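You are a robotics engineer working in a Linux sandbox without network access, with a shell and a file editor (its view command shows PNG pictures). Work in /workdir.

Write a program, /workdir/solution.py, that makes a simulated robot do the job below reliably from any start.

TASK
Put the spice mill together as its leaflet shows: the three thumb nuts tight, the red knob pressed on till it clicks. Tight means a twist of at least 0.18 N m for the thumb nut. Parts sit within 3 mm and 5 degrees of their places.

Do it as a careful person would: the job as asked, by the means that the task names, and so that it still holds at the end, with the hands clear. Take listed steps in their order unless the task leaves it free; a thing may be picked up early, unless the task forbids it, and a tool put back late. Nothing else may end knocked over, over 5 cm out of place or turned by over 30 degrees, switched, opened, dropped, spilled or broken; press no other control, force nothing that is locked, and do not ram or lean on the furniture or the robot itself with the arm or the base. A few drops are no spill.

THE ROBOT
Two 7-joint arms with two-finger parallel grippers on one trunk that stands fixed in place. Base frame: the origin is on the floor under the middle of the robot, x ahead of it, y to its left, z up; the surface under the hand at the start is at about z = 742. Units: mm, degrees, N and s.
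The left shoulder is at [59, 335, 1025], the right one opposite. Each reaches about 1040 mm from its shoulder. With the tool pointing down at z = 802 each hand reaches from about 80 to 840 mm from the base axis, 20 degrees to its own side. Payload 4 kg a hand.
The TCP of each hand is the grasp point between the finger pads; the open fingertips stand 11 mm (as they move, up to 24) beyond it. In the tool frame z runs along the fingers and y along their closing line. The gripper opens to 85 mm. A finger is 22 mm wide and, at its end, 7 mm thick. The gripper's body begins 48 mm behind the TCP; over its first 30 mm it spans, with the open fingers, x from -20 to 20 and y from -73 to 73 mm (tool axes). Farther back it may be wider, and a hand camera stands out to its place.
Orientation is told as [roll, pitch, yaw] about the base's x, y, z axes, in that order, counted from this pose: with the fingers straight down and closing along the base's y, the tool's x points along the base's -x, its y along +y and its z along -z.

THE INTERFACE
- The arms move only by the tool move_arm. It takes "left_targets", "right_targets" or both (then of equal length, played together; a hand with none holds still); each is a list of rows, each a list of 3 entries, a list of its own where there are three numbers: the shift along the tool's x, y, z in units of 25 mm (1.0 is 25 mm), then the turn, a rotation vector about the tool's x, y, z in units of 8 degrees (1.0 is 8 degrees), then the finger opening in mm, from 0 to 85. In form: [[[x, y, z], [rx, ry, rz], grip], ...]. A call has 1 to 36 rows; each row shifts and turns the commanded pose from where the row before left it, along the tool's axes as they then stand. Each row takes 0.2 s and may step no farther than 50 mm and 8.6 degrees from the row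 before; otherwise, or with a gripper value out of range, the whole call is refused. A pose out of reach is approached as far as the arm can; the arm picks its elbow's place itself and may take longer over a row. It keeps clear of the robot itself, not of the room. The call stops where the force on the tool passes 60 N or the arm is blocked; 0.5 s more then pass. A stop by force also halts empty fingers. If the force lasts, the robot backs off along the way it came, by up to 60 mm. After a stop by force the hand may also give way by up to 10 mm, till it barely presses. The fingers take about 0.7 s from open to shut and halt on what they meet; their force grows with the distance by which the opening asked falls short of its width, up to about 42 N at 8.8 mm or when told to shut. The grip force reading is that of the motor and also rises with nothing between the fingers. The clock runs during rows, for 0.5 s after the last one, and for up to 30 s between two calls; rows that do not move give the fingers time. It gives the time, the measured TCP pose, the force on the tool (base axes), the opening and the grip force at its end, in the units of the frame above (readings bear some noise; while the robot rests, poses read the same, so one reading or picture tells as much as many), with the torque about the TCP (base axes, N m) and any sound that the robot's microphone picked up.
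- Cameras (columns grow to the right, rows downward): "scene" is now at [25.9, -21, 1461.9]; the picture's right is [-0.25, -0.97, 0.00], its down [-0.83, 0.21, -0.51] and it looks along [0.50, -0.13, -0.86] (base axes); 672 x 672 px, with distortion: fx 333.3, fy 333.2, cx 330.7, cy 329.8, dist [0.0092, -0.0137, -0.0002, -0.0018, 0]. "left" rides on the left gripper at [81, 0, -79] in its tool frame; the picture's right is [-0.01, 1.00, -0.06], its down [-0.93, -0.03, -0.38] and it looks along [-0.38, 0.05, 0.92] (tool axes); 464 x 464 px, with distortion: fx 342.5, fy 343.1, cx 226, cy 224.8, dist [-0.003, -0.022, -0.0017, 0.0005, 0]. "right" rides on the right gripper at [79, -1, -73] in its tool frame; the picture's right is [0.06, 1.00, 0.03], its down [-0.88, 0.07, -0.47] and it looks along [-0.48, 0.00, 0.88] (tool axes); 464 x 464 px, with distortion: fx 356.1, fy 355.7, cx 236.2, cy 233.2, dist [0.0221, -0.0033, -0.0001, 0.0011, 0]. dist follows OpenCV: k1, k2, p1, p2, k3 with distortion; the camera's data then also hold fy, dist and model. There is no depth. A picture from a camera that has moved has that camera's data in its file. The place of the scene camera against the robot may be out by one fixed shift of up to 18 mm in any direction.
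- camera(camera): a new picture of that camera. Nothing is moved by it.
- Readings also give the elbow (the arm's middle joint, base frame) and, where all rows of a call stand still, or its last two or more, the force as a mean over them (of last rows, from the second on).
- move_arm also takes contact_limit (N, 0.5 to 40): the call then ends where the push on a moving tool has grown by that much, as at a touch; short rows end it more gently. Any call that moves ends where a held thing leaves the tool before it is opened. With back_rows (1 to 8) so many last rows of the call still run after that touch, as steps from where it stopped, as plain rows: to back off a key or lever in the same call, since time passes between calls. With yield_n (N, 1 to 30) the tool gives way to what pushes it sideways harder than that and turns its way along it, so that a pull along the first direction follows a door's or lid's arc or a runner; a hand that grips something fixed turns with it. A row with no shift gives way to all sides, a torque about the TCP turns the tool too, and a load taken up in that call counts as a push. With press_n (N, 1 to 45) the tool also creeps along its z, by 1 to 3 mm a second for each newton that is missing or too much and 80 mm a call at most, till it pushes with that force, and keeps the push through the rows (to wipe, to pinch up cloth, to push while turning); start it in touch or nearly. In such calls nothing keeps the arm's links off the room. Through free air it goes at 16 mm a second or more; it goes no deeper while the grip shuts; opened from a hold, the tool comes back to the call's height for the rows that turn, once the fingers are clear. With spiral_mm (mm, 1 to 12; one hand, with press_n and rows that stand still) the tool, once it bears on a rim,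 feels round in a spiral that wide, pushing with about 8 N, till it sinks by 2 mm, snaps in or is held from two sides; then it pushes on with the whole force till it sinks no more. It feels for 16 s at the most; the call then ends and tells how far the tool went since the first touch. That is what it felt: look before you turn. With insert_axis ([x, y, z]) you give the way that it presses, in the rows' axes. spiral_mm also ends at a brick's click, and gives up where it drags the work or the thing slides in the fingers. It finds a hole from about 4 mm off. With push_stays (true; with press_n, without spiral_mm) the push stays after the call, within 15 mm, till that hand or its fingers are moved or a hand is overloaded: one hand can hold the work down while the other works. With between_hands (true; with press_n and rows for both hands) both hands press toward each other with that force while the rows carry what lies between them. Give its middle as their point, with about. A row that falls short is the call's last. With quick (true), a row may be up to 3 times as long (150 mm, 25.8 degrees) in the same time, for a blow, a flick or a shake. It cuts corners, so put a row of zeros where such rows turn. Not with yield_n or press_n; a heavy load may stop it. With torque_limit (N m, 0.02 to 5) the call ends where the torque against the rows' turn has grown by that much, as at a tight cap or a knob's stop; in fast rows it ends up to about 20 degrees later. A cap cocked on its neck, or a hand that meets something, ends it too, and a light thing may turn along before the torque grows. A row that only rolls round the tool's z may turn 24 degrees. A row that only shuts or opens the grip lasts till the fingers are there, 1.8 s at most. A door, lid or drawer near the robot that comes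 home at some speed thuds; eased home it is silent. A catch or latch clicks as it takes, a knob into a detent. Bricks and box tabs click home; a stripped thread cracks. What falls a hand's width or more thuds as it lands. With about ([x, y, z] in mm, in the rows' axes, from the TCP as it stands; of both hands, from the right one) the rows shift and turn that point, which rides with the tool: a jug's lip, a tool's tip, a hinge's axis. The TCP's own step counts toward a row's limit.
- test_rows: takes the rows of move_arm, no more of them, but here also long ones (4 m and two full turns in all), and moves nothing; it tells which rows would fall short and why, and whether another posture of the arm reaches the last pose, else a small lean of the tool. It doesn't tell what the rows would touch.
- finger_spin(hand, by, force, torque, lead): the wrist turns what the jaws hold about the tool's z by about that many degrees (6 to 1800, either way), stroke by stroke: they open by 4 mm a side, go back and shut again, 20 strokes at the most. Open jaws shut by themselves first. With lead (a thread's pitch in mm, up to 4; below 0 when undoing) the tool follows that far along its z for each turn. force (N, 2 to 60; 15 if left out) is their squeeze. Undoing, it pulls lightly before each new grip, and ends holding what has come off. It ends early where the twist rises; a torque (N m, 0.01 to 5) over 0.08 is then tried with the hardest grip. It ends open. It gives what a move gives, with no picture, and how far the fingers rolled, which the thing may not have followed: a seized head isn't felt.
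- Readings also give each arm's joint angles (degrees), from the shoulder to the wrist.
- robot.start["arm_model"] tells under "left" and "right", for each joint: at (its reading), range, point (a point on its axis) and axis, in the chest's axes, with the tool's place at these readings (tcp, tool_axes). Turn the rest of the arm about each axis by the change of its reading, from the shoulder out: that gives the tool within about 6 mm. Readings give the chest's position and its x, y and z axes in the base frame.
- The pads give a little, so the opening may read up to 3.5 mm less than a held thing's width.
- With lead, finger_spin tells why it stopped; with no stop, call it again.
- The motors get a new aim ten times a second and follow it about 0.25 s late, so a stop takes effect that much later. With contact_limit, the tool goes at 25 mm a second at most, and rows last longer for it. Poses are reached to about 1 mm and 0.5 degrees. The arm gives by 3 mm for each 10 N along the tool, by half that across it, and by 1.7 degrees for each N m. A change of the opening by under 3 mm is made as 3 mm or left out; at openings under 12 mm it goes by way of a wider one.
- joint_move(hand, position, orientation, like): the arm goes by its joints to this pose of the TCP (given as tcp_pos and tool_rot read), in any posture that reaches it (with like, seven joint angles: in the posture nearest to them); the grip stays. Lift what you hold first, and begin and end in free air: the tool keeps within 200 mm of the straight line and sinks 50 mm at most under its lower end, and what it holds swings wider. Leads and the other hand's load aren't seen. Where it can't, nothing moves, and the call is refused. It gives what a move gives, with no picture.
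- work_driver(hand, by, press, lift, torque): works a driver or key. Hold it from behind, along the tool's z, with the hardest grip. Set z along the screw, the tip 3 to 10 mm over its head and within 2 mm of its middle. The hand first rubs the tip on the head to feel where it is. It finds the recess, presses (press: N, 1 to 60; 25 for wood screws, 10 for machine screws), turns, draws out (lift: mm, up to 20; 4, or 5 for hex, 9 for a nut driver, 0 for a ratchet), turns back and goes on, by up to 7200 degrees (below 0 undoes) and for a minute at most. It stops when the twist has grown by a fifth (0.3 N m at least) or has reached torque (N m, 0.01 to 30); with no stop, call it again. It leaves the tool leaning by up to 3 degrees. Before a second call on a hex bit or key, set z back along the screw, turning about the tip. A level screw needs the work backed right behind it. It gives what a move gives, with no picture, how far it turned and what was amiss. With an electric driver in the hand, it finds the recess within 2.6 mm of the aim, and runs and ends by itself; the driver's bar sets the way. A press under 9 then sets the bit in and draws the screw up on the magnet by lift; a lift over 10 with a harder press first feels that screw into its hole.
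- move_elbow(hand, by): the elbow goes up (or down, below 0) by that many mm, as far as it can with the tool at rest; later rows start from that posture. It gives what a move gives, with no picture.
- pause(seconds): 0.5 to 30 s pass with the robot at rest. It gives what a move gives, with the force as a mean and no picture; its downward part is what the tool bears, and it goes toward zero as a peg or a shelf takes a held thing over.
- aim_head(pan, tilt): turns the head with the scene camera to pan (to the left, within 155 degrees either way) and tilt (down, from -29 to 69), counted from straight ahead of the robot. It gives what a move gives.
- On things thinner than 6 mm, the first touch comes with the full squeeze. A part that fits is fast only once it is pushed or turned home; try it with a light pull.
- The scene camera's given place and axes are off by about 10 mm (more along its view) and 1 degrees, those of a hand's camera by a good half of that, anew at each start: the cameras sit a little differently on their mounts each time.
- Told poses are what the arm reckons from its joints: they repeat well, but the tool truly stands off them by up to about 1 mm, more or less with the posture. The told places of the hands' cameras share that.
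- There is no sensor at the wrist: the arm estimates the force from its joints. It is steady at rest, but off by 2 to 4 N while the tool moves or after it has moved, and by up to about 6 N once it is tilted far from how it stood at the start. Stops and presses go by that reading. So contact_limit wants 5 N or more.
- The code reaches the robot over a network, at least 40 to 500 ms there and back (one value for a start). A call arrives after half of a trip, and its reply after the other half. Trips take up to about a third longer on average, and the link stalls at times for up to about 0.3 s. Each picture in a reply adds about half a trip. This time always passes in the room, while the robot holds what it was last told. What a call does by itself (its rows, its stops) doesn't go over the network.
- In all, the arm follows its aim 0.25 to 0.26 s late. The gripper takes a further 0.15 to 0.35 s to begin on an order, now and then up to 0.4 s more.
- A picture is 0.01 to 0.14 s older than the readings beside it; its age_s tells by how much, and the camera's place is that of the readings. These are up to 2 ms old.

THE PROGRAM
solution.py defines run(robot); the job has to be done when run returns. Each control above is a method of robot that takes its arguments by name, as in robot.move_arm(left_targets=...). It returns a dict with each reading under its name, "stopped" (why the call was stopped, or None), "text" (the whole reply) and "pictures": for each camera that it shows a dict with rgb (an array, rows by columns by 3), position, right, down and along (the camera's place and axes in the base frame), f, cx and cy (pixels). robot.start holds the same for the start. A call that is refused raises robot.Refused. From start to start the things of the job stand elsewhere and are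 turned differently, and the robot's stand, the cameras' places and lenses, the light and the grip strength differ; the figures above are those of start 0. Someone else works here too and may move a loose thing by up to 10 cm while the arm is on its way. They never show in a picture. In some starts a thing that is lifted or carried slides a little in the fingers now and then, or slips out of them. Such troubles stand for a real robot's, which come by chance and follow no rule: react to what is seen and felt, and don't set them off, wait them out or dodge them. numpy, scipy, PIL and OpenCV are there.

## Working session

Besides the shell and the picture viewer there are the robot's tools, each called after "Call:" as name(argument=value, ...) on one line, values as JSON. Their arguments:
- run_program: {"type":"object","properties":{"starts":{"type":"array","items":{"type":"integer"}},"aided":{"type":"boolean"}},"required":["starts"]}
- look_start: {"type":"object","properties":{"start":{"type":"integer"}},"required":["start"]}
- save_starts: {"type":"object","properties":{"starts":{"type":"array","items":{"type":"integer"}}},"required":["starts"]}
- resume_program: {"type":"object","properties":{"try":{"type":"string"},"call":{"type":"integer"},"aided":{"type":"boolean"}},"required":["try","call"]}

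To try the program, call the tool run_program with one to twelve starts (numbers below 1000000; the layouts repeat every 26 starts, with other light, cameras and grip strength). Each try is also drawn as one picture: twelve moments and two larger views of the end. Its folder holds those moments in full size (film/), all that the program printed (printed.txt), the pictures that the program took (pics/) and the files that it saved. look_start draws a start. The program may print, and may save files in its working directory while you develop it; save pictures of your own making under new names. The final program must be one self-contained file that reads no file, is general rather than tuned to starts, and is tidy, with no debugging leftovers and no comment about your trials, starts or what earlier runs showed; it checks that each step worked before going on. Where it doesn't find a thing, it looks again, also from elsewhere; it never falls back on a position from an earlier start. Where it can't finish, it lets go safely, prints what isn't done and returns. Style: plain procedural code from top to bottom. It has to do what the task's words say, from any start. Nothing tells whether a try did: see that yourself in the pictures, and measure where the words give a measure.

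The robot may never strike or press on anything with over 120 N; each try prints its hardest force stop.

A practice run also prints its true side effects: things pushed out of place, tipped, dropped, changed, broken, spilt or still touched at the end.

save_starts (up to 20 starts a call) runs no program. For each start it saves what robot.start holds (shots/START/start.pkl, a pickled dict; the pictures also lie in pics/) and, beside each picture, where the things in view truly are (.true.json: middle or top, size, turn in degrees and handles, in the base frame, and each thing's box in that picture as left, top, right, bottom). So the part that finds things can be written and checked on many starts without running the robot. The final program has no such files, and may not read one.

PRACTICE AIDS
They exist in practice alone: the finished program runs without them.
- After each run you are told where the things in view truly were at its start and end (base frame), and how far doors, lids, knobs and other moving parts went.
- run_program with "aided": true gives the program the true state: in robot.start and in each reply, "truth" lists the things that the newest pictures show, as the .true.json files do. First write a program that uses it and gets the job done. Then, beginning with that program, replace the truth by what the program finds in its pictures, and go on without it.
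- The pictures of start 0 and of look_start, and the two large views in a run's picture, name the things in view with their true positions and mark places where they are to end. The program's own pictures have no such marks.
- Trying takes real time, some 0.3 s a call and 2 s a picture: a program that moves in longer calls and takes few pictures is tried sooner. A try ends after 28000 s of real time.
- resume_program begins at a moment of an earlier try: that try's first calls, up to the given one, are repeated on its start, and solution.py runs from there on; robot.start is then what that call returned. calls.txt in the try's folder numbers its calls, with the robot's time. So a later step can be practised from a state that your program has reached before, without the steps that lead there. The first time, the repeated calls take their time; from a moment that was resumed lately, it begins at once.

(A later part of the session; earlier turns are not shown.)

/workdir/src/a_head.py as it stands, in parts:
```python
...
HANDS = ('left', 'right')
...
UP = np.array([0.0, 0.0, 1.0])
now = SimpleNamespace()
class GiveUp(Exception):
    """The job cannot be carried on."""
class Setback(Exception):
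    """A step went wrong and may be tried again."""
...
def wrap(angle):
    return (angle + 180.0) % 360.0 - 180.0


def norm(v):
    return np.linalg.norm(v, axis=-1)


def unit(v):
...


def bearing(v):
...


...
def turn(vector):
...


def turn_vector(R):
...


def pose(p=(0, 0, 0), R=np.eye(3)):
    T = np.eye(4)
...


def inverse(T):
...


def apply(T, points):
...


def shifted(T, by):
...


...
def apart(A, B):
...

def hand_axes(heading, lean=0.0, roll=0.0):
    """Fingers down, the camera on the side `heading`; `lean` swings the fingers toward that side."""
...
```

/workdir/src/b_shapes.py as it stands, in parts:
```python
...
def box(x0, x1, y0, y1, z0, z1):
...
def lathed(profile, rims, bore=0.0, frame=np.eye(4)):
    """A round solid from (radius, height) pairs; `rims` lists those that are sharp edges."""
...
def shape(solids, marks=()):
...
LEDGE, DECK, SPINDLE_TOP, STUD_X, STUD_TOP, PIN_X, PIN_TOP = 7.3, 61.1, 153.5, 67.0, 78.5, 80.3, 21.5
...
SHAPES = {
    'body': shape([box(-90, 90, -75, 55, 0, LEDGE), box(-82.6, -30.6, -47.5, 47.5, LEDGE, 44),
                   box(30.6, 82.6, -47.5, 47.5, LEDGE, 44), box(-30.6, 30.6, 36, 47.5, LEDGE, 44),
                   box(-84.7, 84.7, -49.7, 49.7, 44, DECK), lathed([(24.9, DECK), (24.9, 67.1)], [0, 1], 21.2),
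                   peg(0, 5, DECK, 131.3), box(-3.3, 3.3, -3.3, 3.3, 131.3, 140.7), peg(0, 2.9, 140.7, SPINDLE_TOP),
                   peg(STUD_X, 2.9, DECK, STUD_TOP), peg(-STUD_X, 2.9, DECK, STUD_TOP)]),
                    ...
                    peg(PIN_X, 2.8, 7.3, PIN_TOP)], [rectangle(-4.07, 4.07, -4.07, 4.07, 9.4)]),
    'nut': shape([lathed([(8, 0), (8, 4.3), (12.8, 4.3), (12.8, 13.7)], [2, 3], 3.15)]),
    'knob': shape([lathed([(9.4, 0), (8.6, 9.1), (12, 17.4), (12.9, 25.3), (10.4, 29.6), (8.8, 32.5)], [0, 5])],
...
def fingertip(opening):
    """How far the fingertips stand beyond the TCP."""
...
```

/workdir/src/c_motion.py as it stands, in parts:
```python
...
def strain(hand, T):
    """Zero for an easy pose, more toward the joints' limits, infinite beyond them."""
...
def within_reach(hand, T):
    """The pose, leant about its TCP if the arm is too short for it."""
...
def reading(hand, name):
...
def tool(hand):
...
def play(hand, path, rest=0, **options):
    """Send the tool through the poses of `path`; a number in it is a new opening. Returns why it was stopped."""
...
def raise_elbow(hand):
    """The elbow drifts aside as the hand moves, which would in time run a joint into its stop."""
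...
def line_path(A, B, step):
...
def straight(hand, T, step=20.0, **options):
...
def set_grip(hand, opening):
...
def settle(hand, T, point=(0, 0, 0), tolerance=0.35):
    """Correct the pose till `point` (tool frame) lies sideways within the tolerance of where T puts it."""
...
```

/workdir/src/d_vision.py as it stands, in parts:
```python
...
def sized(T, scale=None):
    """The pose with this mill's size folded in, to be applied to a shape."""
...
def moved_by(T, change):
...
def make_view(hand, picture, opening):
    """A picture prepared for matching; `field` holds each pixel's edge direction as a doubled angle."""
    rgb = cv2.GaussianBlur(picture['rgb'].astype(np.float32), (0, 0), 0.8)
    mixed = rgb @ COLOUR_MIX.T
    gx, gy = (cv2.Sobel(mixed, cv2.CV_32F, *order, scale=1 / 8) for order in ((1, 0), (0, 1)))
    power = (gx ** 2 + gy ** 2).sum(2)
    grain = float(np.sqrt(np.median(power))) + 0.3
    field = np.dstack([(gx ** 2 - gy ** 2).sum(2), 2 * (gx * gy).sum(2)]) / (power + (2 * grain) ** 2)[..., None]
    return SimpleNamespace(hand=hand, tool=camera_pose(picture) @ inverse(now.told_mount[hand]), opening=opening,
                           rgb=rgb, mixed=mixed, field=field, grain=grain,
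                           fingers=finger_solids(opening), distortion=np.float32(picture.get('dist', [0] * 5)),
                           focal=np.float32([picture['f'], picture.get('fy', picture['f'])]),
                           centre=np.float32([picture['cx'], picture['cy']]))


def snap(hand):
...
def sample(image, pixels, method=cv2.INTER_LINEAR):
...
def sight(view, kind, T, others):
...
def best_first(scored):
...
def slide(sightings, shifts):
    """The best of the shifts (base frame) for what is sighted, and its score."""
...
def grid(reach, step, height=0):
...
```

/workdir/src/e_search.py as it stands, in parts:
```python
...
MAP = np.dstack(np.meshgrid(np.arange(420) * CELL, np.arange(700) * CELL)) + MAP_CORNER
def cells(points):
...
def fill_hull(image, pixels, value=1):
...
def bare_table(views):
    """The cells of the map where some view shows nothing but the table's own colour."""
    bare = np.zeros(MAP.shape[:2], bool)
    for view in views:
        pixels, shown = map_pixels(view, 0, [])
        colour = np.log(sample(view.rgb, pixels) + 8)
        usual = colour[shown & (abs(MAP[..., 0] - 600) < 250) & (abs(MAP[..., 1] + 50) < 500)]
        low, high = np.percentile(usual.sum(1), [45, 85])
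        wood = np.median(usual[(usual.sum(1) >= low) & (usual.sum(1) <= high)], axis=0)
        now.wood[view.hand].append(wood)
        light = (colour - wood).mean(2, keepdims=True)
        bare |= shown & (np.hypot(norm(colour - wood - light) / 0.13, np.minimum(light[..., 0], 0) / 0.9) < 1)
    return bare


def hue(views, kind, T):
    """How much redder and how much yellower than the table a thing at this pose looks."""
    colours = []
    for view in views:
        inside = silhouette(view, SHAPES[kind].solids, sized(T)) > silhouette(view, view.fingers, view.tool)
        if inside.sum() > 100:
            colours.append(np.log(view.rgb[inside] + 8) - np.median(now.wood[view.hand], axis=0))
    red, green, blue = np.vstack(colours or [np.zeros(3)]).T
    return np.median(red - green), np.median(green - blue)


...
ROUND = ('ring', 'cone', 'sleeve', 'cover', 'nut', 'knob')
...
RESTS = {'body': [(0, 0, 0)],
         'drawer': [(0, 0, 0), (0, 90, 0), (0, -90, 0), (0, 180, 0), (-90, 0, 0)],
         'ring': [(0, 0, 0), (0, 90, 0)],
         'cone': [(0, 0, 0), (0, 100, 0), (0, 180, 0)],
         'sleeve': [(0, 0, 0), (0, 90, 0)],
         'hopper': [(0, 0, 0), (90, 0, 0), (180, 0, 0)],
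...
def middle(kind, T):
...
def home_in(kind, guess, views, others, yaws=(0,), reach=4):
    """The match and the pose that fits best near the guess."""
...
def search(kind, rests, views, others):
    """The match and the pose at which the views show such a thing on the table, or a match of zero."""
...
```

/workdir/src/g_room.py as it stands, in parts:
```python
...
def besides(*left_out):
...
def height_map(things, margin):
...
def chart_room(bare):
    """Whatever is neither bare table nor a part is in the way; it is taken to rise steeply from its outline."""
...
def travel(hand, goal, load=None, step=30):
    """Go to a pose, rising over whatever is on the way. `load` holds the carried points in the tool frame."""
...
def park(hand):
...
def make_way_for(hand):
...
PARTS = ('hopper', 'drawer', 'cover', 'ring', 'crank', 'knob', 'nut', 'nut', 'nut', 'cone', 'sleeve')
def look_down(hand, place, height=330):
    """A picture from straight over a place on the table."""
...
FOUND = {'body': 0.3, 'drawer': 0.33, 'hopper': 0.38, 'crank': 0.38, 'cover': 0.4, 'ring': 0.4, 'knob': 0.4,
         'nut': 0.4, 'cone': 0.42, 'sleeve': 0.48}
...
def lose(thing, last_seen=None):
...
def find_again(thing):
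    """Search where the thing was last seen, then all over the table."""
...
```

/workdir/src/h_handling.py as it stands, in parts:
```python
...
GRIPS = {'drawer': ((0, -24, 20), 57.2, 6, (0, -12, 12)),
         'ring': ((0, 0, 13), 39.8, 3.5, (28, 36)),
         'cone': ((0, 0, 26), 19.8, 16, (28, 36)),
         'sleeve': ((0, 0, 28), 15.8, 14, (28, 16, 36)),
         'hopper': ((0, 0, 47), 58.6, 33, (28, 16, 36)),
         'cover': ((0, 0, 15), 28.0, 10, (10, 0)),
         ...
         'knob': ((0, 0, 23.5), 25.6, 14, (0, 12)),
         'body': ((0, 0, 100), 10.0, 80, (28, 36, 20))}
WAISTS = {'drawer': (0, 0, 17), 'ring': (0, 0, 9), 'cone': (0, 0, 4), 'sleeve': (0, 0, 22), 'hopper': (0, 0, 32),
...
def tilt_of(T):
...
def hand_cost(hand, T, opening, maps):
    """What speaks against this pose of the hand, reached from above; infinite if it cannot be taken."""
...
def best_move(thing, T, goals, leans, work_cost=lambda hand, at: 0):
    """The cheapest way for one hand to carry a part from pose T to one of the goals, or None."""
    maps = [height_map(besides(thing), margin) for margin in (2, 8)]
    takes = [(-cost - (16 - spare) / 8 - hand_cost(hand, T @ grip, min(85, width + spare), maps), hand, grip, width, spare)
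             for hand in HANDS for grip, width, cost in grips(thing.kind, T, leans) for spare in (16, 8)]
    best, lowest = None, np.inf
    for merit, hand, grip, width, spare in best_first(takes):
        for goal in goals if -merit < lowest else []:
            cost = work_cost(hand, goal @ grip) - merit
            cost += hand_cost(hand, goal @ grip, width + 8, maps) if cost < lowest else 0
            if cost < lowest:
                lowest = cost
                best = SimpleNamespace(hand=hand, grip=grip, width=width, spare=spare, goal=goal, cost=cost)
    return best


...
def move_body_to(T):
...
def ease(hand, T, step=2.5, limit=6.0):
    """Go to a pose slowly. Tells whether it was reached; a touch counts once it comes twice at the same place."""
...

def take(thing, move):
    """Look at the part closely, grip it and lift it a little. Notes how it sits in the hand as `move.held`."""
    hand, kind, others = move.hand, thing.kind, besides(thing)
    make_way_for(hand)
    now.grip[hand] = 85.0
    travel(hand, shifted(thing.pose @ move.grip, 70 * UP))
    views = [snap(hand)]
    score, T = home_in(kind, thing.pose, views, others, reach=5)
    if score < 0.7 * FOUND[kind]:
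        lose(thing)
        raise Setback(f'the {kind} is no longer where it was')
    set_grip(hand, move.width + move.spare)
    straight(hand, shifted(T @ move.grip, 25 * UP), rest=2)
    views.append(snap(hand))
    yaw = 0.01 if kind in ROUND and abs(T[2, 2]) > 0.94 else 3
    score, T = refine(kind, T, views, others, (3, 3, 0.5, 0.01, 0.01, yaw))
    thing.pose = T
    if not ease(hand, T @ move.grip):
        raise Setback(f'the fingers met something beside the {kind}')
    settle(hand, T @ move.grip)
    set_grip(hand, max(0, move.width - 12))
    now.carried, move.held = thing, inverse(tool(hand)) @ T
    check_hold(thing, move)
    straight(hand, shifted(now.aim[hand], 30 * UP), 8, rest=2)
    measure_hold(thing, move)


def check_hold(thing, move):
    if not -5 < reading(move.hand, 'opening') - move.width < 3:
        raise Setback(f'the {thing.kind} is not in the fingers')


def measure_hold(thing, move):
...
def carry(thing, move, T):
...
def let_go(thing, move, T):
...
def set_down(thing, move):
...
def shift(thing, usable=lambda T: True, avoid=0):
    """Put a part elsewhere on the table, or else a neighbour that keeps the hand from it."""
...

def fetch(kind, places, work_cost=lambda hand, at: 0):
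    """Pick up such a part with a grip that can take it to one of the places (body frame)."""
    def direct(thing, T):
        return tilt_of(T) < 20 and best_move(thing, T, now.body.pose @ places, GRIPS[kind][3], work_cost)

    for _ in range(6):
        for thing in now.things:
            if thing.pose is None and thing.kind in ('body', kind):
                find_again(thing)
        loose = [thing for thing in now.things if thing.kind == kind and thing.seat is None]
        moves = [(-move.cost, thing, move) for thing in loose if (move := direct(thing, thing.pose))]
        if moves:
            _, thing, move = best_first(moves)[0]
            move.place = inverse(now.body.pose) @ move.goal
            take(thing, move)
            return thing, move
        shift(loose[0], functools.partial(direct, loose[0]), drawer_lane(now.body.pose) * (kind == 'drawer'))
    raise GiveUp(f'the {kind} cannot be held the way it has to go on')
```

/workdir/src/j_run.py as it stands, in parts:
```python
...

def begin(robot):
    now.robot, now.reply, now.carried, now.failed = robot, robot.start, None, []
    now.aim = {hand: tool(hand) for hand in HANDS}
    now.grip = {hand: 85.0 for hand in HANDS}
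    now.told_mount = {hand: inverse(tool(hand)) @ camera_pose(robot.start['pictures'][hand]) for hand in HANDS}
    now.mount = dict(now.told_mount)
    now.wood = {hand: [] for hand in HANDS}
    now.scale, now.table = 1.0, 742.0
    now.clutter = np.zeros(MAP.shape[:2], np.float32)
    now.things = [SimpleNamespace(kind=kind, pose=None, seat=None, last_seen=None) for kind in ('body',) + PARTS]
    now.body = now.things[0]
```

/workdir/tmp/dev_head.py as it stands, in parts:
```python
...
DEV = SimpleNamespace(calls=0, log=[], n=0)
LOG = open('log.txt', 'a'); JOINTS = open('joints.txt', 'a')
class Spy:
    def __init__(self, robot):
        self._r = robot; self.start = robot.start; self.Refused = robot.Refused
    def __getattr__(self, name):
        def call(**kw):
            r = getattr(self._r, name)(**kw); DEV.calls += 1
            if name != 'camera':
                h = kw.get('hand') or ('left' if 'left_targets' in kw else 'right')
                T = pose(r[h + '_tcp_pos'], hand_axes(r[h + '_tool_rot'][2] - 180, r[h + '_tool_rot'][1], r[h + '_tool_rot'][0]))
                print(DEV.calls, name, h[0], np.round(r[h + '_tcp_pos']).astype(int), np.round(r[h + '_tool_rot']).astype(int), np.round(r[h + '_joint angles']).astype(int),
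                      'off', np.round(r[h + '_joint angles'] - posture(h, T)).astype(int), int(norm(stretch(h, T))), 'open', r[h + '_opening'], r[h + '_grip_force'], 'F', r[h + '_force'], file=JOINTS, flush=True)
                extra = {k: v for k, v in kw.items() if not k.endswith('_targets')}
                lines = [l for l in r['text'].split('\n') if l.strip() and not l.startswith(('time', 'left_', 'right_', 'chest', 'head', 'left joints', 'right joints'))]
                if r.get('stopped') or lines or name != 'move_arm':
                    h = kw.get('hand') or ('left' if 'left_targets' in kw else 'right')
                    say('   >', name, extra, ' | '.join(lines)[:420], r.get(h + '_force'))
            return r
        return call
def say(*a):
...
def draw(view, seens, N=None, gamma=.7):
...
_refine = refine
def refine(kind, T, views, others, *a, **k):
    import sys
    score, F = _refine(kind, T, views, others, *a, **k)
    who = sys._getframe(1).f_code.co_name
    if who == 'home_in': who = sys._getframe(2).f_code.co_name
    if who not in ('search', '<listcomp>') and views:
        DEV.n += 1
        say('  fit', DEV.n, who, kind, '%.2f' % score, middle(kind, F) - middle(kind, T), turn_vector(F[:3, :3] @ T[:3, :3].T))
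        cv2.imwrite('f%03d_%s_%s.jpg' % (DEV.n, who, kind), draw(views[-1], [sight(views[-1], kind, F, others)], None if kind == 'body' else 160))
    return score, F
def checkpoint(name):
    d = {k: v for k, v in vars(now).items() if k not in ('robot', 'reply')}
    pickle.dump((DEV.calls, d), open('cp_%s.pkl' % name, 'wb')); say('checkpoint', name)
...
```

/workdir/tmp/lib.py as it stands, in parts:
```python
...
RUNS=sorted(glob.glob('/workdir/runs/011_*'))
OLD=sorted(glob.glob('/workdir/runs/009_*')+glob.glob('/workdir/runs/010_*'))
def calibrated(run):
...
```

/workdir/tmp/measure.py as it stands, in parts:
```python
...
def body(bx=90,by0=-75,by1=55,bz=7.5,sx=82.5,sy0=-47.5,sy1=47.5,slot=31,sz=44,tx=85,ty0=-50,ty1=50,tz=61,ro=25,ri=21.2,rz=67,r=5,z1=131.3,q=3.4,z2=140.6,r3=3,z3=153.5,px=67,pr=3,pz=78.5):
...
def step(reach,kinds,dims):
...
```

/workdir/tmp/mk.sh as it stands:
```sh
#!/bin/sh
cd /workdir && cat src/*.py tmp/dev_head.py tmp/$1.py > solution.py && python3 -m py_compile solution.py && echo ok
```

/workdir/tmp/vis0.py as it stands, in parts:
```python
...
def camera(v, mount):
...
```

View /workdir/tmp/m.png

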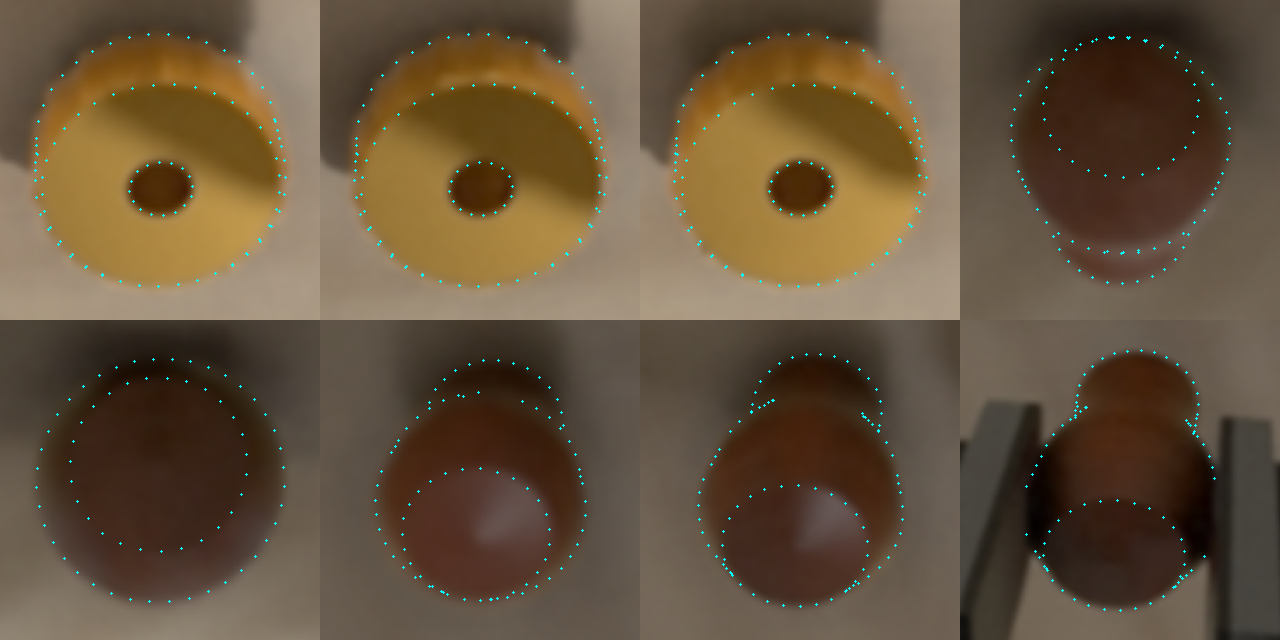

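```bash
cd /workdir && python3 - <<'EOF'
p='src/b_shapes.py'; s=open(p).read()
s=s.replace("lathed([(8, 0), (8, 4.3), (12.8, 4.3), (12.8, 13.7)], [2, 3], 3.15)","lathed([(8, 0), (8, 4.5), (12.6, 4.5), (12.6, 12.9), (12, 13.7)], [2, 4], 3.15)")
open(p,'w').write(s)
p='src/d_vision.py'; s=open(p).read()
s=s.replace("rgb=rgb, mixed=mixed","rgb=np.uint8(rgb + 0.5), mixed=mixed")
open(p,'w').write(s)
p='src/e_search.py'; s=open(p).read()
s=s.replace("np.log(sample(view.rgb, pixels) + 8)","np.log(sample(view.rgb, pixels) + np.float32(8))").replace("np.log(view.rgb[inside] + 8)","np.log(view.rgb[inside] + 8.0)")
open(p,'w').write(s)

p='src/h_handling.py'; s=open(p).read()
s=s.replace("'ring': ((0, 0, 13), 39.8, 3.5, (28, 36))","'ring': ((0, 0, 13), 39.8, 4.5, (28, 36))")
s=s.replace("'body': ((0, 0, 100), 10.0, 80, (28, 36, 20))}","'body': ((0, 0, 100), 10.0, 80, (28, 36))}")
old=s[s.index("def take(thing, move):"):s.index("def check_hold")]
new='''def grasp(thing, move):
    """Look at the thing closely and grip it. Notes how it sits in the hand as `move.held`."""
    hand, kind, others = move.hand, thing.kind, besides(thing)
    make_way_for(hand)
    now.grip[hand] = 85.0
    travel(hand, shifted(thing.pose @ move.grip, 70 * UP))
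    views = [snap(hand)]
    score, T = home_in(kind, thing.pose, views, others, reach=5)
    if score < 0.7 * FOUND[kind]:
        lose(thing)
        raise Setback(f'the {kind} is no longer where it was')
    set_grip(hand, move.width + move.spare)
    straight(hand, shifted(T @ move.grip, 25 * UP), rest=2)
    views.append(snap(hand))
    yaw = 0.01 if kind in ROUND and abs(T[2, 2]) > 0.94 else 3
    _, thing.pose = refine(kind, T, views, others, (3, 3, 0.5, 0.01, 0.01, yaw))
    if not ease(hand, thing.pose @ move.grip):
        now.failed.append((hand, thing.pose @ move.grip))
        lose(thing)
        raise Setback(f'the fingers met something beside the {kind}')
    settle(hand, thing.pose @ move.grip)
    set_grip(hand, max(0, move.width - 12))
    now.carried, now.move, move.held = thing, move, inverse(tool(hand)) @ thing.pose
    check_hold(thing, move)


def take(thing, move):
    grasp(thing, move)
    straight(move.hand, shifted(now.aim[move.hand], 30 * UP), 8, rest=2)
    measure_hold(thing, move)


def holding(move):
    return -5 < reading(move.hand, 'opening') - move.width < 3


'''
s=s.replace(old,new)
s=s.replace("    if not -5 < reading(move.hand, 'opening') - move.width < 3:\n","    if not holding(move):\n")
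old=s[s.index("def fetch("):]
new='''def locate(*kinds):
    for thing in now.things:
        if thing.pose is None and thing.kind in kinds:
            find_again(thing)


def fetch(kind, base, places, work_cost):
    """Pick up such a part with a grip that can take it to one of the places, given in the frame of `base`."""
    def direct(thing, T):
        return tilt_of(T) < 20 and best_move(thing, T, base.pose @ places, GRIPS[kind][3], work_cost)

    for _ in range(6):
        locate('body', kind)
        loose = [thing for thing in now.things if thing.kind == kind and thing.seat is None]
        moves = [(-move.cost, thing, move) for thing in loose if (move := direct(thing, thing.pose))]
        if moves:
            _, thing, move = best_first(moves)[0]
            move.base, move.place = base, inverse(base.pose) @ move.goal
            take(thing, move)
            return thing, move
        shift(loose[0], functools.partial(direct, loose[0]), work_area(now.body.pose) * (kind == 'drawer'))
    raise GiveUp(f'the {kind} cannot be held the way it has to go on')


def recover():
    """After a setback: put back what is still held, note what was lost, and lift the hands clear."""
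    thing, move = now.carried, now.move
    if thing and holding(move) and thing is not now.body:
        if move.way_out is not None:
            straight(move.hand, move.way_out, 4)
        move.goal = shifted(thing.pose, 0.5 * UP)
        set_down(thing, move)
    elif thing:
        now.carried = None
        lose(thing, tool(move.hand)[:3, 3])
    for hand in HANDS:
        if tool(hand)[2, 3] < now.table + 230:
            set_grip(hand, reading(hand, 'opening') + 10)
            straight(hand, within_reach(hand, shifted(tool(hand), 70 * UP)), 8)
        raise_elbow(hand)
'''
s=s.replace(old,new)
s=s.replace("spare=spare, goal=goal, cost=cost)","spare=spare, goal=goal, cost=cost, way_out=None)")
open(p,'w').write(s)

open('src/i_steps.py','w').write('''

# ---------------------------------------------------------------- a place to work

def on_mill(x, y, z, yaw=0):
    return pose(np.multiply((x, y, z), now.scale), turn(yaw * UP))


def work_area(site):
    """The cells that the body crosses on its way to this site, and those over which its drawer goes in there."""
    area = fill_hull(np.zeros(MAP.shape[:2], np.uint8), cells(apply(sized(site), box(-55, 55, -175, -60, 0, 0).hull)))
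    if apart(site, now.body.pose)[0] > 1:
        fill_hull(area, cells(np.vstack([apply(sized(T), box(-110, 110, -95, 75, 0, 0).hull) for T in (site, now.body.pose)])))
    return area


def standing_in(area):
    def edges(thing):
        return cells(apply(sized(thing.pose), SHAPES[thing.kind].edges[:, :3]))

    return [thing for thing in besides(now.body) if sample(area, edges(thing)[None], cv2.INTER_NEAREST).any()]


def site_cost(site):
    """What speaks against building the mill here: the arms' strain over its pins, and all that has to be moved."""
    upright = [(STUD_X, 0, 165), (-STUD_X, 0, 165), (0, 0, 240), (PIN_X, 0, 250), (0, -125, 110), (0, -70, 120)]
    strains = [min(strain(hand, pose(point, hand_axes(0))) for hand in HANDS) for point in apply(sized(site), upright)]
    if max(strains) > 1.9:
        return np.inf
    area, way = work_area(site), apart(site, now.body.pose)[0]
    return (np.square(strains).sum() + 3 * (way > 1) + way / 100 + 2 * len(standing_in(area))
            + np.count_nonzero(area * now.clutter) / 30)


def make_room():
    """Slide the body to where the hands can work on it, and clear the table before the drawer's slot."""
    locate('body', *PARTS)
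    sites = [shifted(now.body.pose, step) for step in grid(300, 20)]
    site = min((T for T in sites if T[0, 3] >= min(430, now.body.pose[0, 3])), key=site_cost)
    for _ in PARTS:
        stays = apart(site, now.body.pose)[0] < 1
        in_the_way = [thing for thing in standing_in(work_area(site)) if not (stays and thing.kind == 'drawer')]
        if in_the_way:
            shift(in_the_way[0], avoid=work_area(site))
        elif stays:
            return
        else:
            slide_body(site)
            site = now.body.pose if np.isfinite(site_cost(now.body.pose)) else site
    raise Setback('there is no room to work')


def slide_body(site):
    """Draw the body over the table by its spindle, bearing part of its weight."""
    move = best_move(now.body, now.body.pose, [site], GRIPS['body'][3])
    if not move:
        raise GiveUp("no hand can get at the mill's body")
    grasp(now.body, move)
    start, goal = now.aim[move.hand], site @ inverse(move.held)
    play(move.hand, [shifted(start, 3 * UP)] + line_path(shifted(start, 3 * UP), shifted(goal, 3 * UP), 5) + [goal], rest=2)
    check_hold(now.body, move)
    let_go(now.body, move, tool(move.hand) @ move.held)
    views = [look_down(move.hand, now.body.pose[:2, 3] + offset) for offset in ((-60, -60), (-60, 60))]
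    score, T = home_in('body', now.body.pose, views, besides(now.body), range(-15, 16, 3), 6)
    confirm(now.body, score, T)


def confirm(thing, score, T):
    """Take a new measurement of the body or of a part on it, if the pictures bear it out."""
    if score < 0.7 * FOUND[thing.kind]:
        lose(now.body)
        raise Setback(f'the {thing.kind} is not where it should be')
    if thing is now.body:
        move_body_to(T)
    else:
        thing.pose, thing.seat = T, inverse(now.body.pose) @ T


# ---------------------------------------------------------------- fitting parts

ANY_YAW = range(0, 360, 15)


def tool_for(move, rise=0.0):
    """The tool's pose with the held part this much over its place on the mill."""
    return shifted(move.base.pose @ move.place @ inverse(move.held), rise * UP)


def height_left(move):
    return (tool(move.hand) - tool_for(move))[2, 3]


def measure(base, views):
    """Find the body, or a part on it, anew in these pictures."""
    hiding = besides(base, now.carried)
    if now.carried:
        hiding += [SimpleNamespace(kind=now.carried.kind, pose=view.tool @ now.move.held) for view in views]
    confirm(base, *refine(base.kind, base.pose, views, hiding, (3, 3, 1, 0.01, 0.01, 2), (8, 5, 3, 2, 2)))


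def hover(poses, opening, work_cost):
    """Bring an empty hand over the easiest of these poses (body frame) and find the body from there."""
    locate('body')
    maps = [height_map(besides(*[thing for thing in now.things if thing.kind in ('nut', 'knob')]), m) for m in (2, 8)]

    def cost(choice):
        hand, T = choice[0], now.body.pose @ choice[1]
        gap, twist = apart(T, tool(hand))
        return hand_cost(hand, T, opening, maps) + work_cost(hand, T) + gap / 1000 + twist / 600

    hand, at = choice = min(itertools.product(HANDS, poses), key=cost)
    if np.isinf(cost(choice)):
        raise GiveUp('the mill is out of reach')
    make_way_for(hand)
    now.grip[hand] = 85.0
    travel(hand, shifted(now.body.pose @ at, 70 * UP))
    views = [snap(hand)]
    measure(now.body, views)
    set_grip(hand, opening)
    return hand, at, views


def bring_over(thing, move, pin_top):
    """Hold the part just over the pin that it goes on, having measured both with the same camera."""
    rise = pin_top * now.scale - move.place[2, 3]
    back = -unit(tool_for(move)[:3, 0] * [1, 1, 0])
    carry(thing, move, shifted(move.base.pose @ move.place, (rise + 45) * UP + 25 * back))
    views = [snap(move.hand)]
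    straight(move.hand, tool_for(move, rise + 40))
    straight(move.hand, tool_for(move, rise + 10), 8, rest=3)
    views.append(measure_hold(thing, move))
    measure(move.base, views)
    move.way_out = tool_for(move, rise + 25)
    settle(move.hand, tool_for(move, rise + 3), move.held[:3, 3], 0.25)


def lower(thing, move, enough):
    """Let the part down till it is no more than `enough` over its place, feeling for the hole if it sticks."""
    for _ in range(4):
        ease(move.hand, tool_for(move), 2.5 if height_left(move) > 30 else 1.2)
        check_hold(thing, move)
        if height_left(move) < enough:
            return
        play(move.hand, [], rest=3, press_n=8, spiral_mm=3, insert_axis=(-now.aim[move.hand][2, :3]).tolist())
        move.place = shifted(move.place, ((tool(move.hand) - tool_for(move))[:3, 3] * [1, 1, 0]) @ move.base.pose[:3, :3])
    raise Setback(f'the {thing.kind} does not go on')


def gap_under(thing, views):
    """How far a part on the mill stands over its seat, and how well the pictures bear that out."""
    others, guess = besides(thing), shifted(thing.pose, 3 * UP)
    _, rise = slide([sight(view, thing.kind, guess, others) for view in views], np.outer(np.arange(-5, 7, 0.3), UP))
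    score, T = refine(thing.kind, shifted(guess, rise), views, others, (0.3, 0.3, 2, 0.01, 0.01, 0.3), (3, 2, 2))
    return (T - thing.pose)[2, 3], score


def stack(kind, height, drop, yaws=ANY_YAW):
    """Thread a part on the spindle and let it go `drop` over its seat."""
    def work_cost(hand, at):
        return strain(hand, shifted(at, (SPINDLE_TOP - height + 40) * UP)) / 2

    thing, move = fetch(kind, now.body, [on_mill(0, 0, height + drop, yaw) for yaw in yaws], work_cost)
    bring_over(thing, move, SPINDLE_TOP)
    lower(thing, move, 2.0)
    thing.seat = on_mill(0, 0, height, bearing(move.place[:3, 0]))
    let_go(thing, move, now.body.pose @ thing.seat)
    say('gap', kind, *gap_under(thing, [snap(move.hand)]))


# ---------------------------------------------------------------- the drawer

DRAWER_HOME, PULL_END = -4.7, -56.3


def start_drawer():
    """Slide the drawer into its slot as far as the fingers allow."""
    def work_cost(hand, at):
        return strain(hand, shifted(at, 60 * UP - 55 * now.body.pose[:3, 1]))

    thing, move = fetch('drawer', now.body, [on_mill(0, -45, LEDGE + 1.6)], work_cost)
    carry(thing, move, now.body.pose @ on_mill(0, -30, 185))
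    views = [snap(move.hand)]
    carry(thing, move, now.body.pose @ on_mill(0, -105, 75))
    measure(now.body, views + [measure_hold(thing, move)])
    move.way_out = shifted(tool_for(move), -51 * now.scale * now.body.pose[:3, 1])
    straight(move.hand, shifted(move.way_out, 12 * UP), 10)
    settle(move.hand, move.way_out)
    went_in = ease(move.hand, tool_for(move))
    check_hold(thing, move)
    if not went_in:
        raise Setback('the drawer does not go in')
    thing.seat = on_mill(0, -45, LEDGE)
    let_go(thing, move, now.body.pose @ thing.seat)


def fitted(kind, x=0):
    return min((thing for thing in now.things if thing.kind == kind and thing.seat is not None),
               key=lambda thing: abs(thing.seat[0, 3] - x))


def shut_drawer():
    """Push the drawer home by its pull, with the side of the shut fingers."""
    start = on_mill(0, -112, 25)[:3, 3] + (0, -11, fingertip(0) - 5)
    hand, at, _ = hover([pose(start, hand_axes(heading)) for heading in (90, 270)], 0, lambda hand, at: 0)
    home = shifted(at, (0, (112 + DRAWER_HOME + PULL_END) * now.scale, 0))
    ease(hand, now.body.pose @ at, 5)
    ease(hand, now.body.pose @ shifted(home, (0, 3, 0)), 2)
    short = (home - inverse(now.body.pose) @ tool(hand))[1, 3]
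    say('drawer short', short)
    straight(hand, now.body.pose @ at)
    straight(hand, shifted(now.body.pose @ at, 70 * UP))
    if short > 1.5:
        raise Setback('the drawer sticks')
    fitted('drawer').seat = on_mill(0, DRAWER_HOME, LEDGE)
    move_body_to(now.body.pose)


# ---------------------------------------------------------------- the thumb nuts

PITCH = 1.0


def rolled(T, angle):
    return moved_by(T, (0, 0, 0, 0, 0, angle))


def rolling(T, start, end):
    return [rolled(T, angle) for angle in np.linspace(start, end, int(abs(end - start) / 23.5) + 2)[1:]]


def swing_at(x):
    """How far the hand may roll either way over a stud; beside the hopper its knuckles have little room."""
    return 35 if x else 58


def rolling_cost(x, hand, at):
    if x and abs(at[:3, 0] @ now.body.pose[:3, 0]) < 0.99:
        return np.inf
    return max(strain(hand, rolled(at, side * swing_at(x))) for side in (1, -1))


def set_nut(x, height, stud_top):
    """Put a nut on its stud and start it on the thread."""
    places = [on_mill(x, 0, height, yaw) for yaw in ANY_YAW]
    thing, move = fetch('nut', now.body, places, functools.partial(rolling_cost, x))
    bring_over(thing, move, stud_top)
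    lower(thing, move, 9.0)
    straight(move.hand, tool_for(move, height_left(move) - 0.7), 1)
    play(move.hand, rolling(now.aim[move.hand], 0, swing_at(x)))
    thing.seat = on_mill(x, 0, height)
    let_go(thing, move, now.body.pose @ thing.seat)


def spin(hand, at, angle, torque):
    """One stroke on a nut with the hardest grip. Tells whether the twist rose to this torque."""
    straight(hand, rolled(at, -angle / 2))
    now.reply = now.robot.finger_spin(hand=hand, by=angle, force=60, torque=torque, lead=PITCH)
    now.aim[hand], now.grip[hand] = tool(hand), float(min(85, reading(hand, 'opening')))
    return 'twist' in (now.reply['stopped'] or '')


def tighten(x):
    """Run a nut down in light strokes, then turn it till the twist shows twice that it is tight."""
    thing, swing = fitted('nut', x), swing_at(x)
    width = GRIPS['nut'][1] * now.scale
    seat = thing.seat[:3, 3] + (fingertip(width) + 4 * now.scale) * UP
    hand, at, views = hover([pose(seat, hand_axes(yaw)) for yaw in ANY_YAW], width + 10, functools.partial(rolling_cost, x))
    at = now.body.pose @ at
    for _ in range(8):
        gap, score = gap_under(thing, views)
        say('nut gap', gap, score)
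        here = shifted(at, max(gap - 0.5, 0) * UP)
        if not ease(hand, here, 4):
            raise Setback('the fingers met something beside the nut')
        settle(hand, here)
        strokes = min(8, int((gap - 0.7) / PITCH * 180 / swing))
        if strokes < 2:
            break
        here = now.aim[hand]
        stroke = [None, width - 2, *rolling(here, -swing, swing), None, width + 8]
        again = (rolling(here, swing, -swing) + stroke) * (strokes - 1)
        if play(hand, rolling(here, 0, -swing) + stroke + again + rolling(here, swing, 0), rest=2):
            raise Setback('the hand met something while it turned the nut')
        views = [snap(hand)]
    for torque in np.linspace(0.3, 0.22, 16).round(3).tolist():
        if spin(hand, at, 2 * swing, torque) and (spin(hand, at, 45, 0.4) or spin(hand, at, 45, torque)):
            break
    else:
        raise Setback('the nut does not get tight')
    straight(hand, at, rest=2)
    gap, score = gap_under(thing, [snap(hand)])
    say('end gap', gap, score)
    straight(hand, shifted(at, 45 * UP), 10)
    if gap > 2.5:
        raise Setback('the nut is stuck over its seat')


# ---------------------------------------------------------------- the knob

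def press(hand, forces):
    """Push down ever harder. Tells whether something clicked."""
    for force in forces:
        play(hand, [], rest=6, press_n=force)
        if any(sound in (now.reply.get('heard') or '') for sound in ('snap', 'click')):
            return True
    return False


def set_knob():
    """Put the knob on the crank's pin and push it as hard as the grip holds."""
    crank = fitted('crank')
    thing, move = fetch('knob', crank, [on_mill(PIN_X, 0, 7.3, yaw) for yaw in ANY_YAW], lambda hand, at: 0)
    bring_over(thing, move, PIN_TOP)
    lower(thing, move, 9.0)
    now.clicked = press(move.hand, [17])
    say('knob left', height_left(move))
    thing.seat = crank.seat @ move.place
    let_go(thing, move, now.body.pose @ thing.seat)


def click_knob():
    """Unless the knob has clicked already, press on it with the shut fingers."""
    if now.clicked:
        return
    top = apply(sized(fitted('knob').seat), (0, 0, 32.5)) + fingertip(0) * UP
    hand, at, _ = hover([pose(top, hand_axes(yaw)) for yaw in ANY_YAW], 0, lambda hand, at: 0)
    ease(hand, shifted(now.body.pose @ at, -2 * UP))
    now.clicked = press(hand, [25, 35, 45])
    straight(hand, shifted(tool(hand), 45 * UP), 10)
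    if not now.clicked:
        raise Setback('the knob does not click')
''')

s=open('src/j_run.py').read()
s=s.replace('''def begin(robot):
    now.robot, now.reply, now.carried, now.failed = robot, robot.start, None, []''','''STEPS = [('finding the parts', take_stock),
         ('making room for the work', make_room),
         ('putting the drawer in', start_drawer),
         ('shutting the drawer', shut_drawer),
         ('fitting the ring', stack, 'ring', 61.5, 3),
         ('fitting the cone', stack, 'cone', 61.5, 4),
         ('fitting the sleeve', stack, 'sleeve', 91.6, 2),
         ('fitting the hopper', stack, 'hopper', 61.5, 1.2, (0, 180)),
         ('putting the first nut on', set_nut, -STUD_X, 66.3, STUD_TOP),
         ('tightening the first nut', tighten, -STUD_X),
         ('putting the second nut on', set_nut, STUD_X, 66.3, STUD_TOP),
         ('tightening the second nut', tighten, STUD_X),
         ('fitting the cover', stack, 'cover', 111.3, 1.2),
         ('fitting the crank', stack, 'crank', 131.3, 0.7, (0,)),
         ('putting the top nut on', set_nut, 0, 141, SPINDLE_TOP),
         ('tightening the top nut', tighten, 0),
         ('putting the knob on', set_knob),
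         ('pressing the knob till it clicks', click_knob),
         ('checking that the top nut is still tight', tighten, 0)]


def begin(robot):
    now.robot, now.reply, now.carried, now.move, now.failed = robot, robot.start, None, None, []''')
s+='''

def carry_out(step, *arguments):
    for attempt in range(7):
        try:
            if attempt:
                recover()
            return step(*arguments)
        except (Setback, now.robot.Refused) as setback:
            print(f'Setback: {setback}')
    raise GiveUp('it went wrong too often')


def withdraw():
    """Set down whatever is held on what is under it, and take both hands away."""
    if now.carried and holding(now.move):
        hand = now.move.hand
        ease(hand, shifted(tool(hand), (now.table + 25 - tool(hand)[2, 3]) * UP), 4)
        let_go(now.carried, now.move, tool(hand) @ now.move.held)
    recover()
    for hand in sorted(HANDS, key=lambda hand: abs(tool(hand)[1, 3])):
        try:
            park(hand)
        except Setback as setback:
            print(f'Setback: {setback}')


def run(robot):
    begin(robot)
    for done, (name, *step) in enumerate(STEPS):
        try:
            carry_out(*step)
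        except GiveUp as reason:
            print(f'Stopped at {name}: {reason}. Not done:', ', '.join(entry[0] for entry in STEPS[done:]))
            break
    else:
        print('The mill is put together: the three nuts are tight and the knob has clicked.')
    withdraw()
'''
open('src/j_run.py','w').write(s)

s=open('tmp/dev_head.py').read()
s+='''
_make_view = make_view
def make_view(hand, picture, opening):
    v = _make_view(hand, picture, opening); v.call = DEV.calls; return v
_refine2 = refine
FITS = open('fits.pkl', 'ab')
def refine(kind, T, views, others, *a, **k):
    import sys
    score, F = _refine(kind, T, views, others, *a, **k)
    f = sys._getframe(1); names = []
    while f is not None: names.append(f.f_code.co_name); f = f.f_back
    who = names[1] if names[0] == 'home_in' else names[0]
    if 'search' not in names and views:
        DEV.n += 1
        say('  fit', DEV.n, who, kind, '%.2f' % score, middle(kind, F) - middle(kind, T), turn_vector(F[:3, :3] @ T[:3, :3].T), true_off(kind, F))
        cv2.imwrite('f%03d_%s_%s.jpg' % (DEV.n, who, kind), draw(views[-1], [sight(views[-1], kind, F, others)], None if kind == 'body' else 160))
        pickle.dump(dict(n=DEV.n, who=who, kind=kind, T=T, F=F, views=[(v.call, v.opening) for v in views], others=[(o.kind, o.pose) for o in others], truth=DEV.truth), FITS); FITS.flush()
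    return score, F
DEV.truth = []
def true_of(kind, near):
    ts = [t for t in DEV.truth if t['name'].endswith(kind)]
    return min(ts, key=lambda t: norm(np.array(t['centre']) - near)) if ts else None
def true_off(kind, F):
    t = true_of(kind, middle(kind, F))
    return '' if t is None else 'true %s tilt %s' % (np.round(np.array(t['centre']) - middle(kind, F), 1), t.get('tilt'))
_print = print
def print(*a, **k):
    _print(*a, **k)
    if 'file' not in k: say('PRINT', *a)
_carry_out = carry_out
def carry_out(step, *arguments):
    try:
        _carry_out(step, *arguments)
    except GiveUp: raise
    except Exception:
        say(traceback.format_exc()); raise GiveUp('bug')
    DEV.step = getattr(DEV, 'step', 0) + 1
    checkpoint('%02d' % DEV.step); say('DONE', step.__name__, *arguments[:1])
def report():
    b = true_of('body', np.zeros(3))
    if b is None: return
    s = sum(b['size']) / 464; R = turn(b['yaw'] * UP); o = np.array(b['centre']) - s * R @ (0, -10, 77)
    for t in DEV.truth:
        if t['name'].split()[-1] in SHAPES and t is not b:
            say('END', t['name'], np.round((np.array(t['centre']) - o) @ R / s, 1), wrap(t['yaw'] - b['yaw']), t['tilt'])
'''
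s=s.replace("r = getattr(self._r, name)(**kw); DEV.calls += 1","r = getattr(self._r, name)(**kw); DEV.calls += 1; DEV.truth = r.get('truth') or []")
s=s.replace("'F', r[h + '_force'], file=JOINTS","'F', r[h + '_force'], held_truth(T), file=JOINTS")
s=s.replace("class Spy:","""def held_truth(T):
    th = getattr(now, 'carried', None)
    t = true_of(th.kind if th else 'nut', T[:3, 3])
    if t is None or (not th and norm(np.array(t['centre']) - T[:3, 3]) > 40): return ''
    return '%s %s tilt %s yaw %s' % (t['name'].split()[-1], np.round(apply(inverse(T), t['centre']), 1), t.get('tilt'), t['yaw'])
class Spy:""")
i=s.index("def refine(kind, T, views, others, *a, **k):"); j=s.index("def checkpoint")
s=s[:i]+s[j:]
s=s.replace("_refine2 = refine\n","")
s=s.replace("""say('   >', name, extra, ' | '.join(lines)[:420], r.get(h + '_force'))""","""say('   >', name, extra, ' | '.join(lines).replace("the force on the tool changed by as much as was asked; the commanded pose now lies on the row's line, as far along as the tool got", 'touch')[:420], r.get(h + '_force'))""")
open('tmp/dev_head.py','w').write(s)
EOF
cat > tmp/full.py <<'EOF'

_run = run
def run(robot):
    _run(Spy(robot))
    now.robot.camera(camera='scene'); report()
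EOF
tmp/mk.sh full; cat tmp/t2.py tmp/t3.py
```

```text
ok
from lib import *
V,T,s,z=load(RUNS[0])
for h in HANDS:
    M=[(v,inverse(v.tool)@v.told) for v in V if v.hand==h]
    m0=M[8][1]
    for v,m in M:
        t=v.told@inverse(m0)
        print(h,v.tag,t[:3,3]-v.tool[:3,3],turn_vector(t[:3,:3]@v.tool[:3,:3].T))
d=pickle.load(open(RUNS[0]+'/data.pkl','rb'))
print({k:v for k,v in d['views'][0]['pic'].items() if k!='rgb'})
from lib import *
for run in (RUNS+OLD)[int(sys.argv[1])::2]:
    V,T=calibrated(run)
    S=[v for v in V if v.tag in('survey',)]
    bare_table(S)
    known=[t for t in T if t.kind=='body'][:1]
    t0=time.time(); out=[]
    for kind in ('hopper','drawer','crank','cover','ring','knob','nut','cone','sleeve'):
        G=proposals(kind,RESTS[kind][0],S,known,6)
        F=[max((home_in(kind, g, S, known, [yaw]) for yaw in (0, 180)), key=lambda pair: pair[1])+(i,) for i,g in enumerate(G)]
        F.sort(key=lambda f:-f[1])
        good=[f for f in F if min(norm((middle(kind,f[0])-t.centre)[:2]) for t in T if t.kind==kind)<4]
        bad=[f for f in F if min(norm((middle(kind,f[0])-t.centre)[:2]) for t in T if t.kind==kind)>=4]
        w=''
        if bad:
            t=min(T,key=lambda t:norm((middle(kind,bad[0][0])-t.centre)[:2]))
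            if norm((middle(kind,bad[0][0])-t.centre)[:2])<25: w=t.kind[:3]
        out.append('%s %s/%.0f%s'%(kind[:3],','.join('%.0f#%d'%(100*m,i) for P,m,i in good),100*bad[0][1] if bad else 0,w))
        known+=[SimpleNamespace(kind=kind,pose=f[0]) for f in good]
    print(run[-7:],'%.0fs'%(time.time()-t0),' '.join(out),flush=True)
```

```bash
cd /workdir && cat > tmp/t3.py <<'EOF'
from lib import *
for run in (RUNS+OLD)[int(sys.argv[1])::2]:
    V,T=calibrated(run)
    S=[v for v in V if v.tag in('survey',)]
    bare=bare_table(S)
    now.things=[SimpleNamespace(kind=k,pose=None,seat=None,last_seen=None) for k in ('body',)+PARTS]; now.body=now.things[0]
    now.carried=None; now.failed=[]
    now.body.pose=[t for t in T if t.kind=='body'][0].pose
    out=[]
    for th in now.things[1:]:
        sc,th.pose=search(th.kind,RESTS[th.kind][:1],S,besides())
        err=min(norm((middle(th.kind,th.pose)-t.centre)[:2]) for t in T if t.kind==th.kind) if th.pose is not None else 99
        out.append('%s %.0f%s'%(th.kind[:3],100*sc,'!%.0f'%err if err>2.5 else ''))
    for k in ('nut','knob'):
        out.append('false %s %.0f'%(k,100*search(k,RESTS[k],S,besides())[0]))
    chart_room(bare)
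    t0=time.time()
    sites = [shifted(now.body.pose, step) for step in grid(300, 20)]
    site = min((T for T in sites if T[0, 3] >= min(430, now.body.pose[0, 3])), key=site_cost)
    print(run[-7:],' '.join(out)); print('     body',now.body.pose[:2,3].round(),round(bearing(now.body.pose[:3,0])),'cost %.1f'%site_cost(now.body.pose),'->',(site-now.body.pose)[:2,3],'%.1f'%site_cost(site),[t.kind for t in standing_in(work_area(site))],'%.0fs'%(time.time()-t0),flush=True)
    pickle.dump((0,dict(vars(now))),open('/workdir/tmp/state_%s.pkl'%run.split('start')[-1],'wb'))
EOF
cd tmp; (python3 t3.py 0 > o0.txt 2>&1 & python3 t3.py 1 > o1.txt 2>&1; wait); cat o0.txt o1.txt
```

```text
start10 hop 62 dra 47 cov 59 rin 65 cra 51 kno 58 nut 71 nut 64 nut 62 con 55 sle 73 false nut 0 false knob 36
     body [ 665. -139.] 81 cost inf -> [-120.   20.] 8.3 ['drawer', 'cover'] 1s
start12 hop 67 dra 53 cov 70 rin 66 cra 67 kno 67 nut 72 nut 70 nut 70 con 59 sle 70 false nut 0 false knob 29
     body [ 695. -141.] -92 cost inf -> [-20. -60.] 7.5 ['crank'] 1s
start29 hop 57 dra 56 cov 69 rin 61 cra 59 kno 60 nut 66 nut 66 nut 60 con 56 sle 67 false nut 0 false knob 18
     body [517.  99.] 4 cost 2.0 -> [0. 0.] 2.0 ['crank'] 1s
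_start1 hop 67 dra 57 cov 65 rin 57 cra 58 kno 56 nut 68 nut 63 nut 63 con 45 sle 67 false nut 0 false knob 32
     body [720.  97.] 2 cost inf -> [-140.    0.] 7.1 ['nut'] 1s
_start4 hop 72 dra 44 cov 71 rin 68 cra 62 kno 65 nut 77 nut 76 nut 74 con 59 sle 71 false nut 17 false knob 26
     body [477. -86.] -176 cost 2.0 -> [0. 0.] 2.0 ['drawer'] 1s
_start7 hop 69 dra 54 cov 74 rin 68 cra 61 kno 62 nut 73 nut 73 nut 72 con 45 sle 71 false nut 0 false knob 35
     body [702.  15.] 165 cost inf -> [-120.   40.] 8.7 ['drawer', 'knob'] 1s
_start9 hop 71 dra 55 cov 76 rin 73 cra 64 kno 61 nut 72 nut 66 nut 66 con 64 sle 80 false nut 0 false knob 38
     body [704.  34.] -98 cost inf -> [-140.   20.] 6.4 ['knob'] 1s
start11 hop 67 dra 50 cov 72 rin 69 cra 54 kno 64 nut 76 nut 70 nut 68 con 55 sle 77 false nut 0 false knob 31
     body [582. -31.] 176 cost 2.8 -> [0. 0.] 2.8 ['cone'] 1s
start26 hop 70 dra 55 cov 67 rin 75 cra 66 kno 67 nut 75 nut 72 nut 66 con 58 sle 74 false nut 0 false knob 41
     body [672. -44.] -82 cost inf -> [-80.   0.] 5.9 ['cover'] 1s
_start6 hop 69 dra 54 cov 64 rin 60 cra 51 kno 63 nut 68 nut 66 nut 66 con 40 sle 75 false nut 0 false knob 17
     body [640.  -9.] -86 cost 7.1 -> [   0. -140.] 6.7 ['hopper'] 1s
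_start2 hop 71 dra 60 cov 66 rin 60 cra 59 kno 62 nut 68 nut 68 nut 64 con 55 sle 66 false nut 0 false knob 42
     body [485. 128.] -4 cost 0.0 -> [0. 0.] 0.0 [] 1s
_start5 hop 64 dra 58 cov 79 rin 56 cra 47 kno 59 nut 71 nut 67 nut 65 con 57 sle 22!619 false nut 0 false knob 40
     body [676. -87.] 81 cost inf -> [-140.  -20.] 6.5 ['ring'] 1s
_start8 hop 63 dra 55 cov 75 rin 63 cra 58 kno 61 nut 71 nut 69 nut 69 con 66 sle 72 false nut 0 false knob 44
     body [ 698. -132.] -96 cost inf -> [-40. -20.] 7.0 ['cover'] 1s
```

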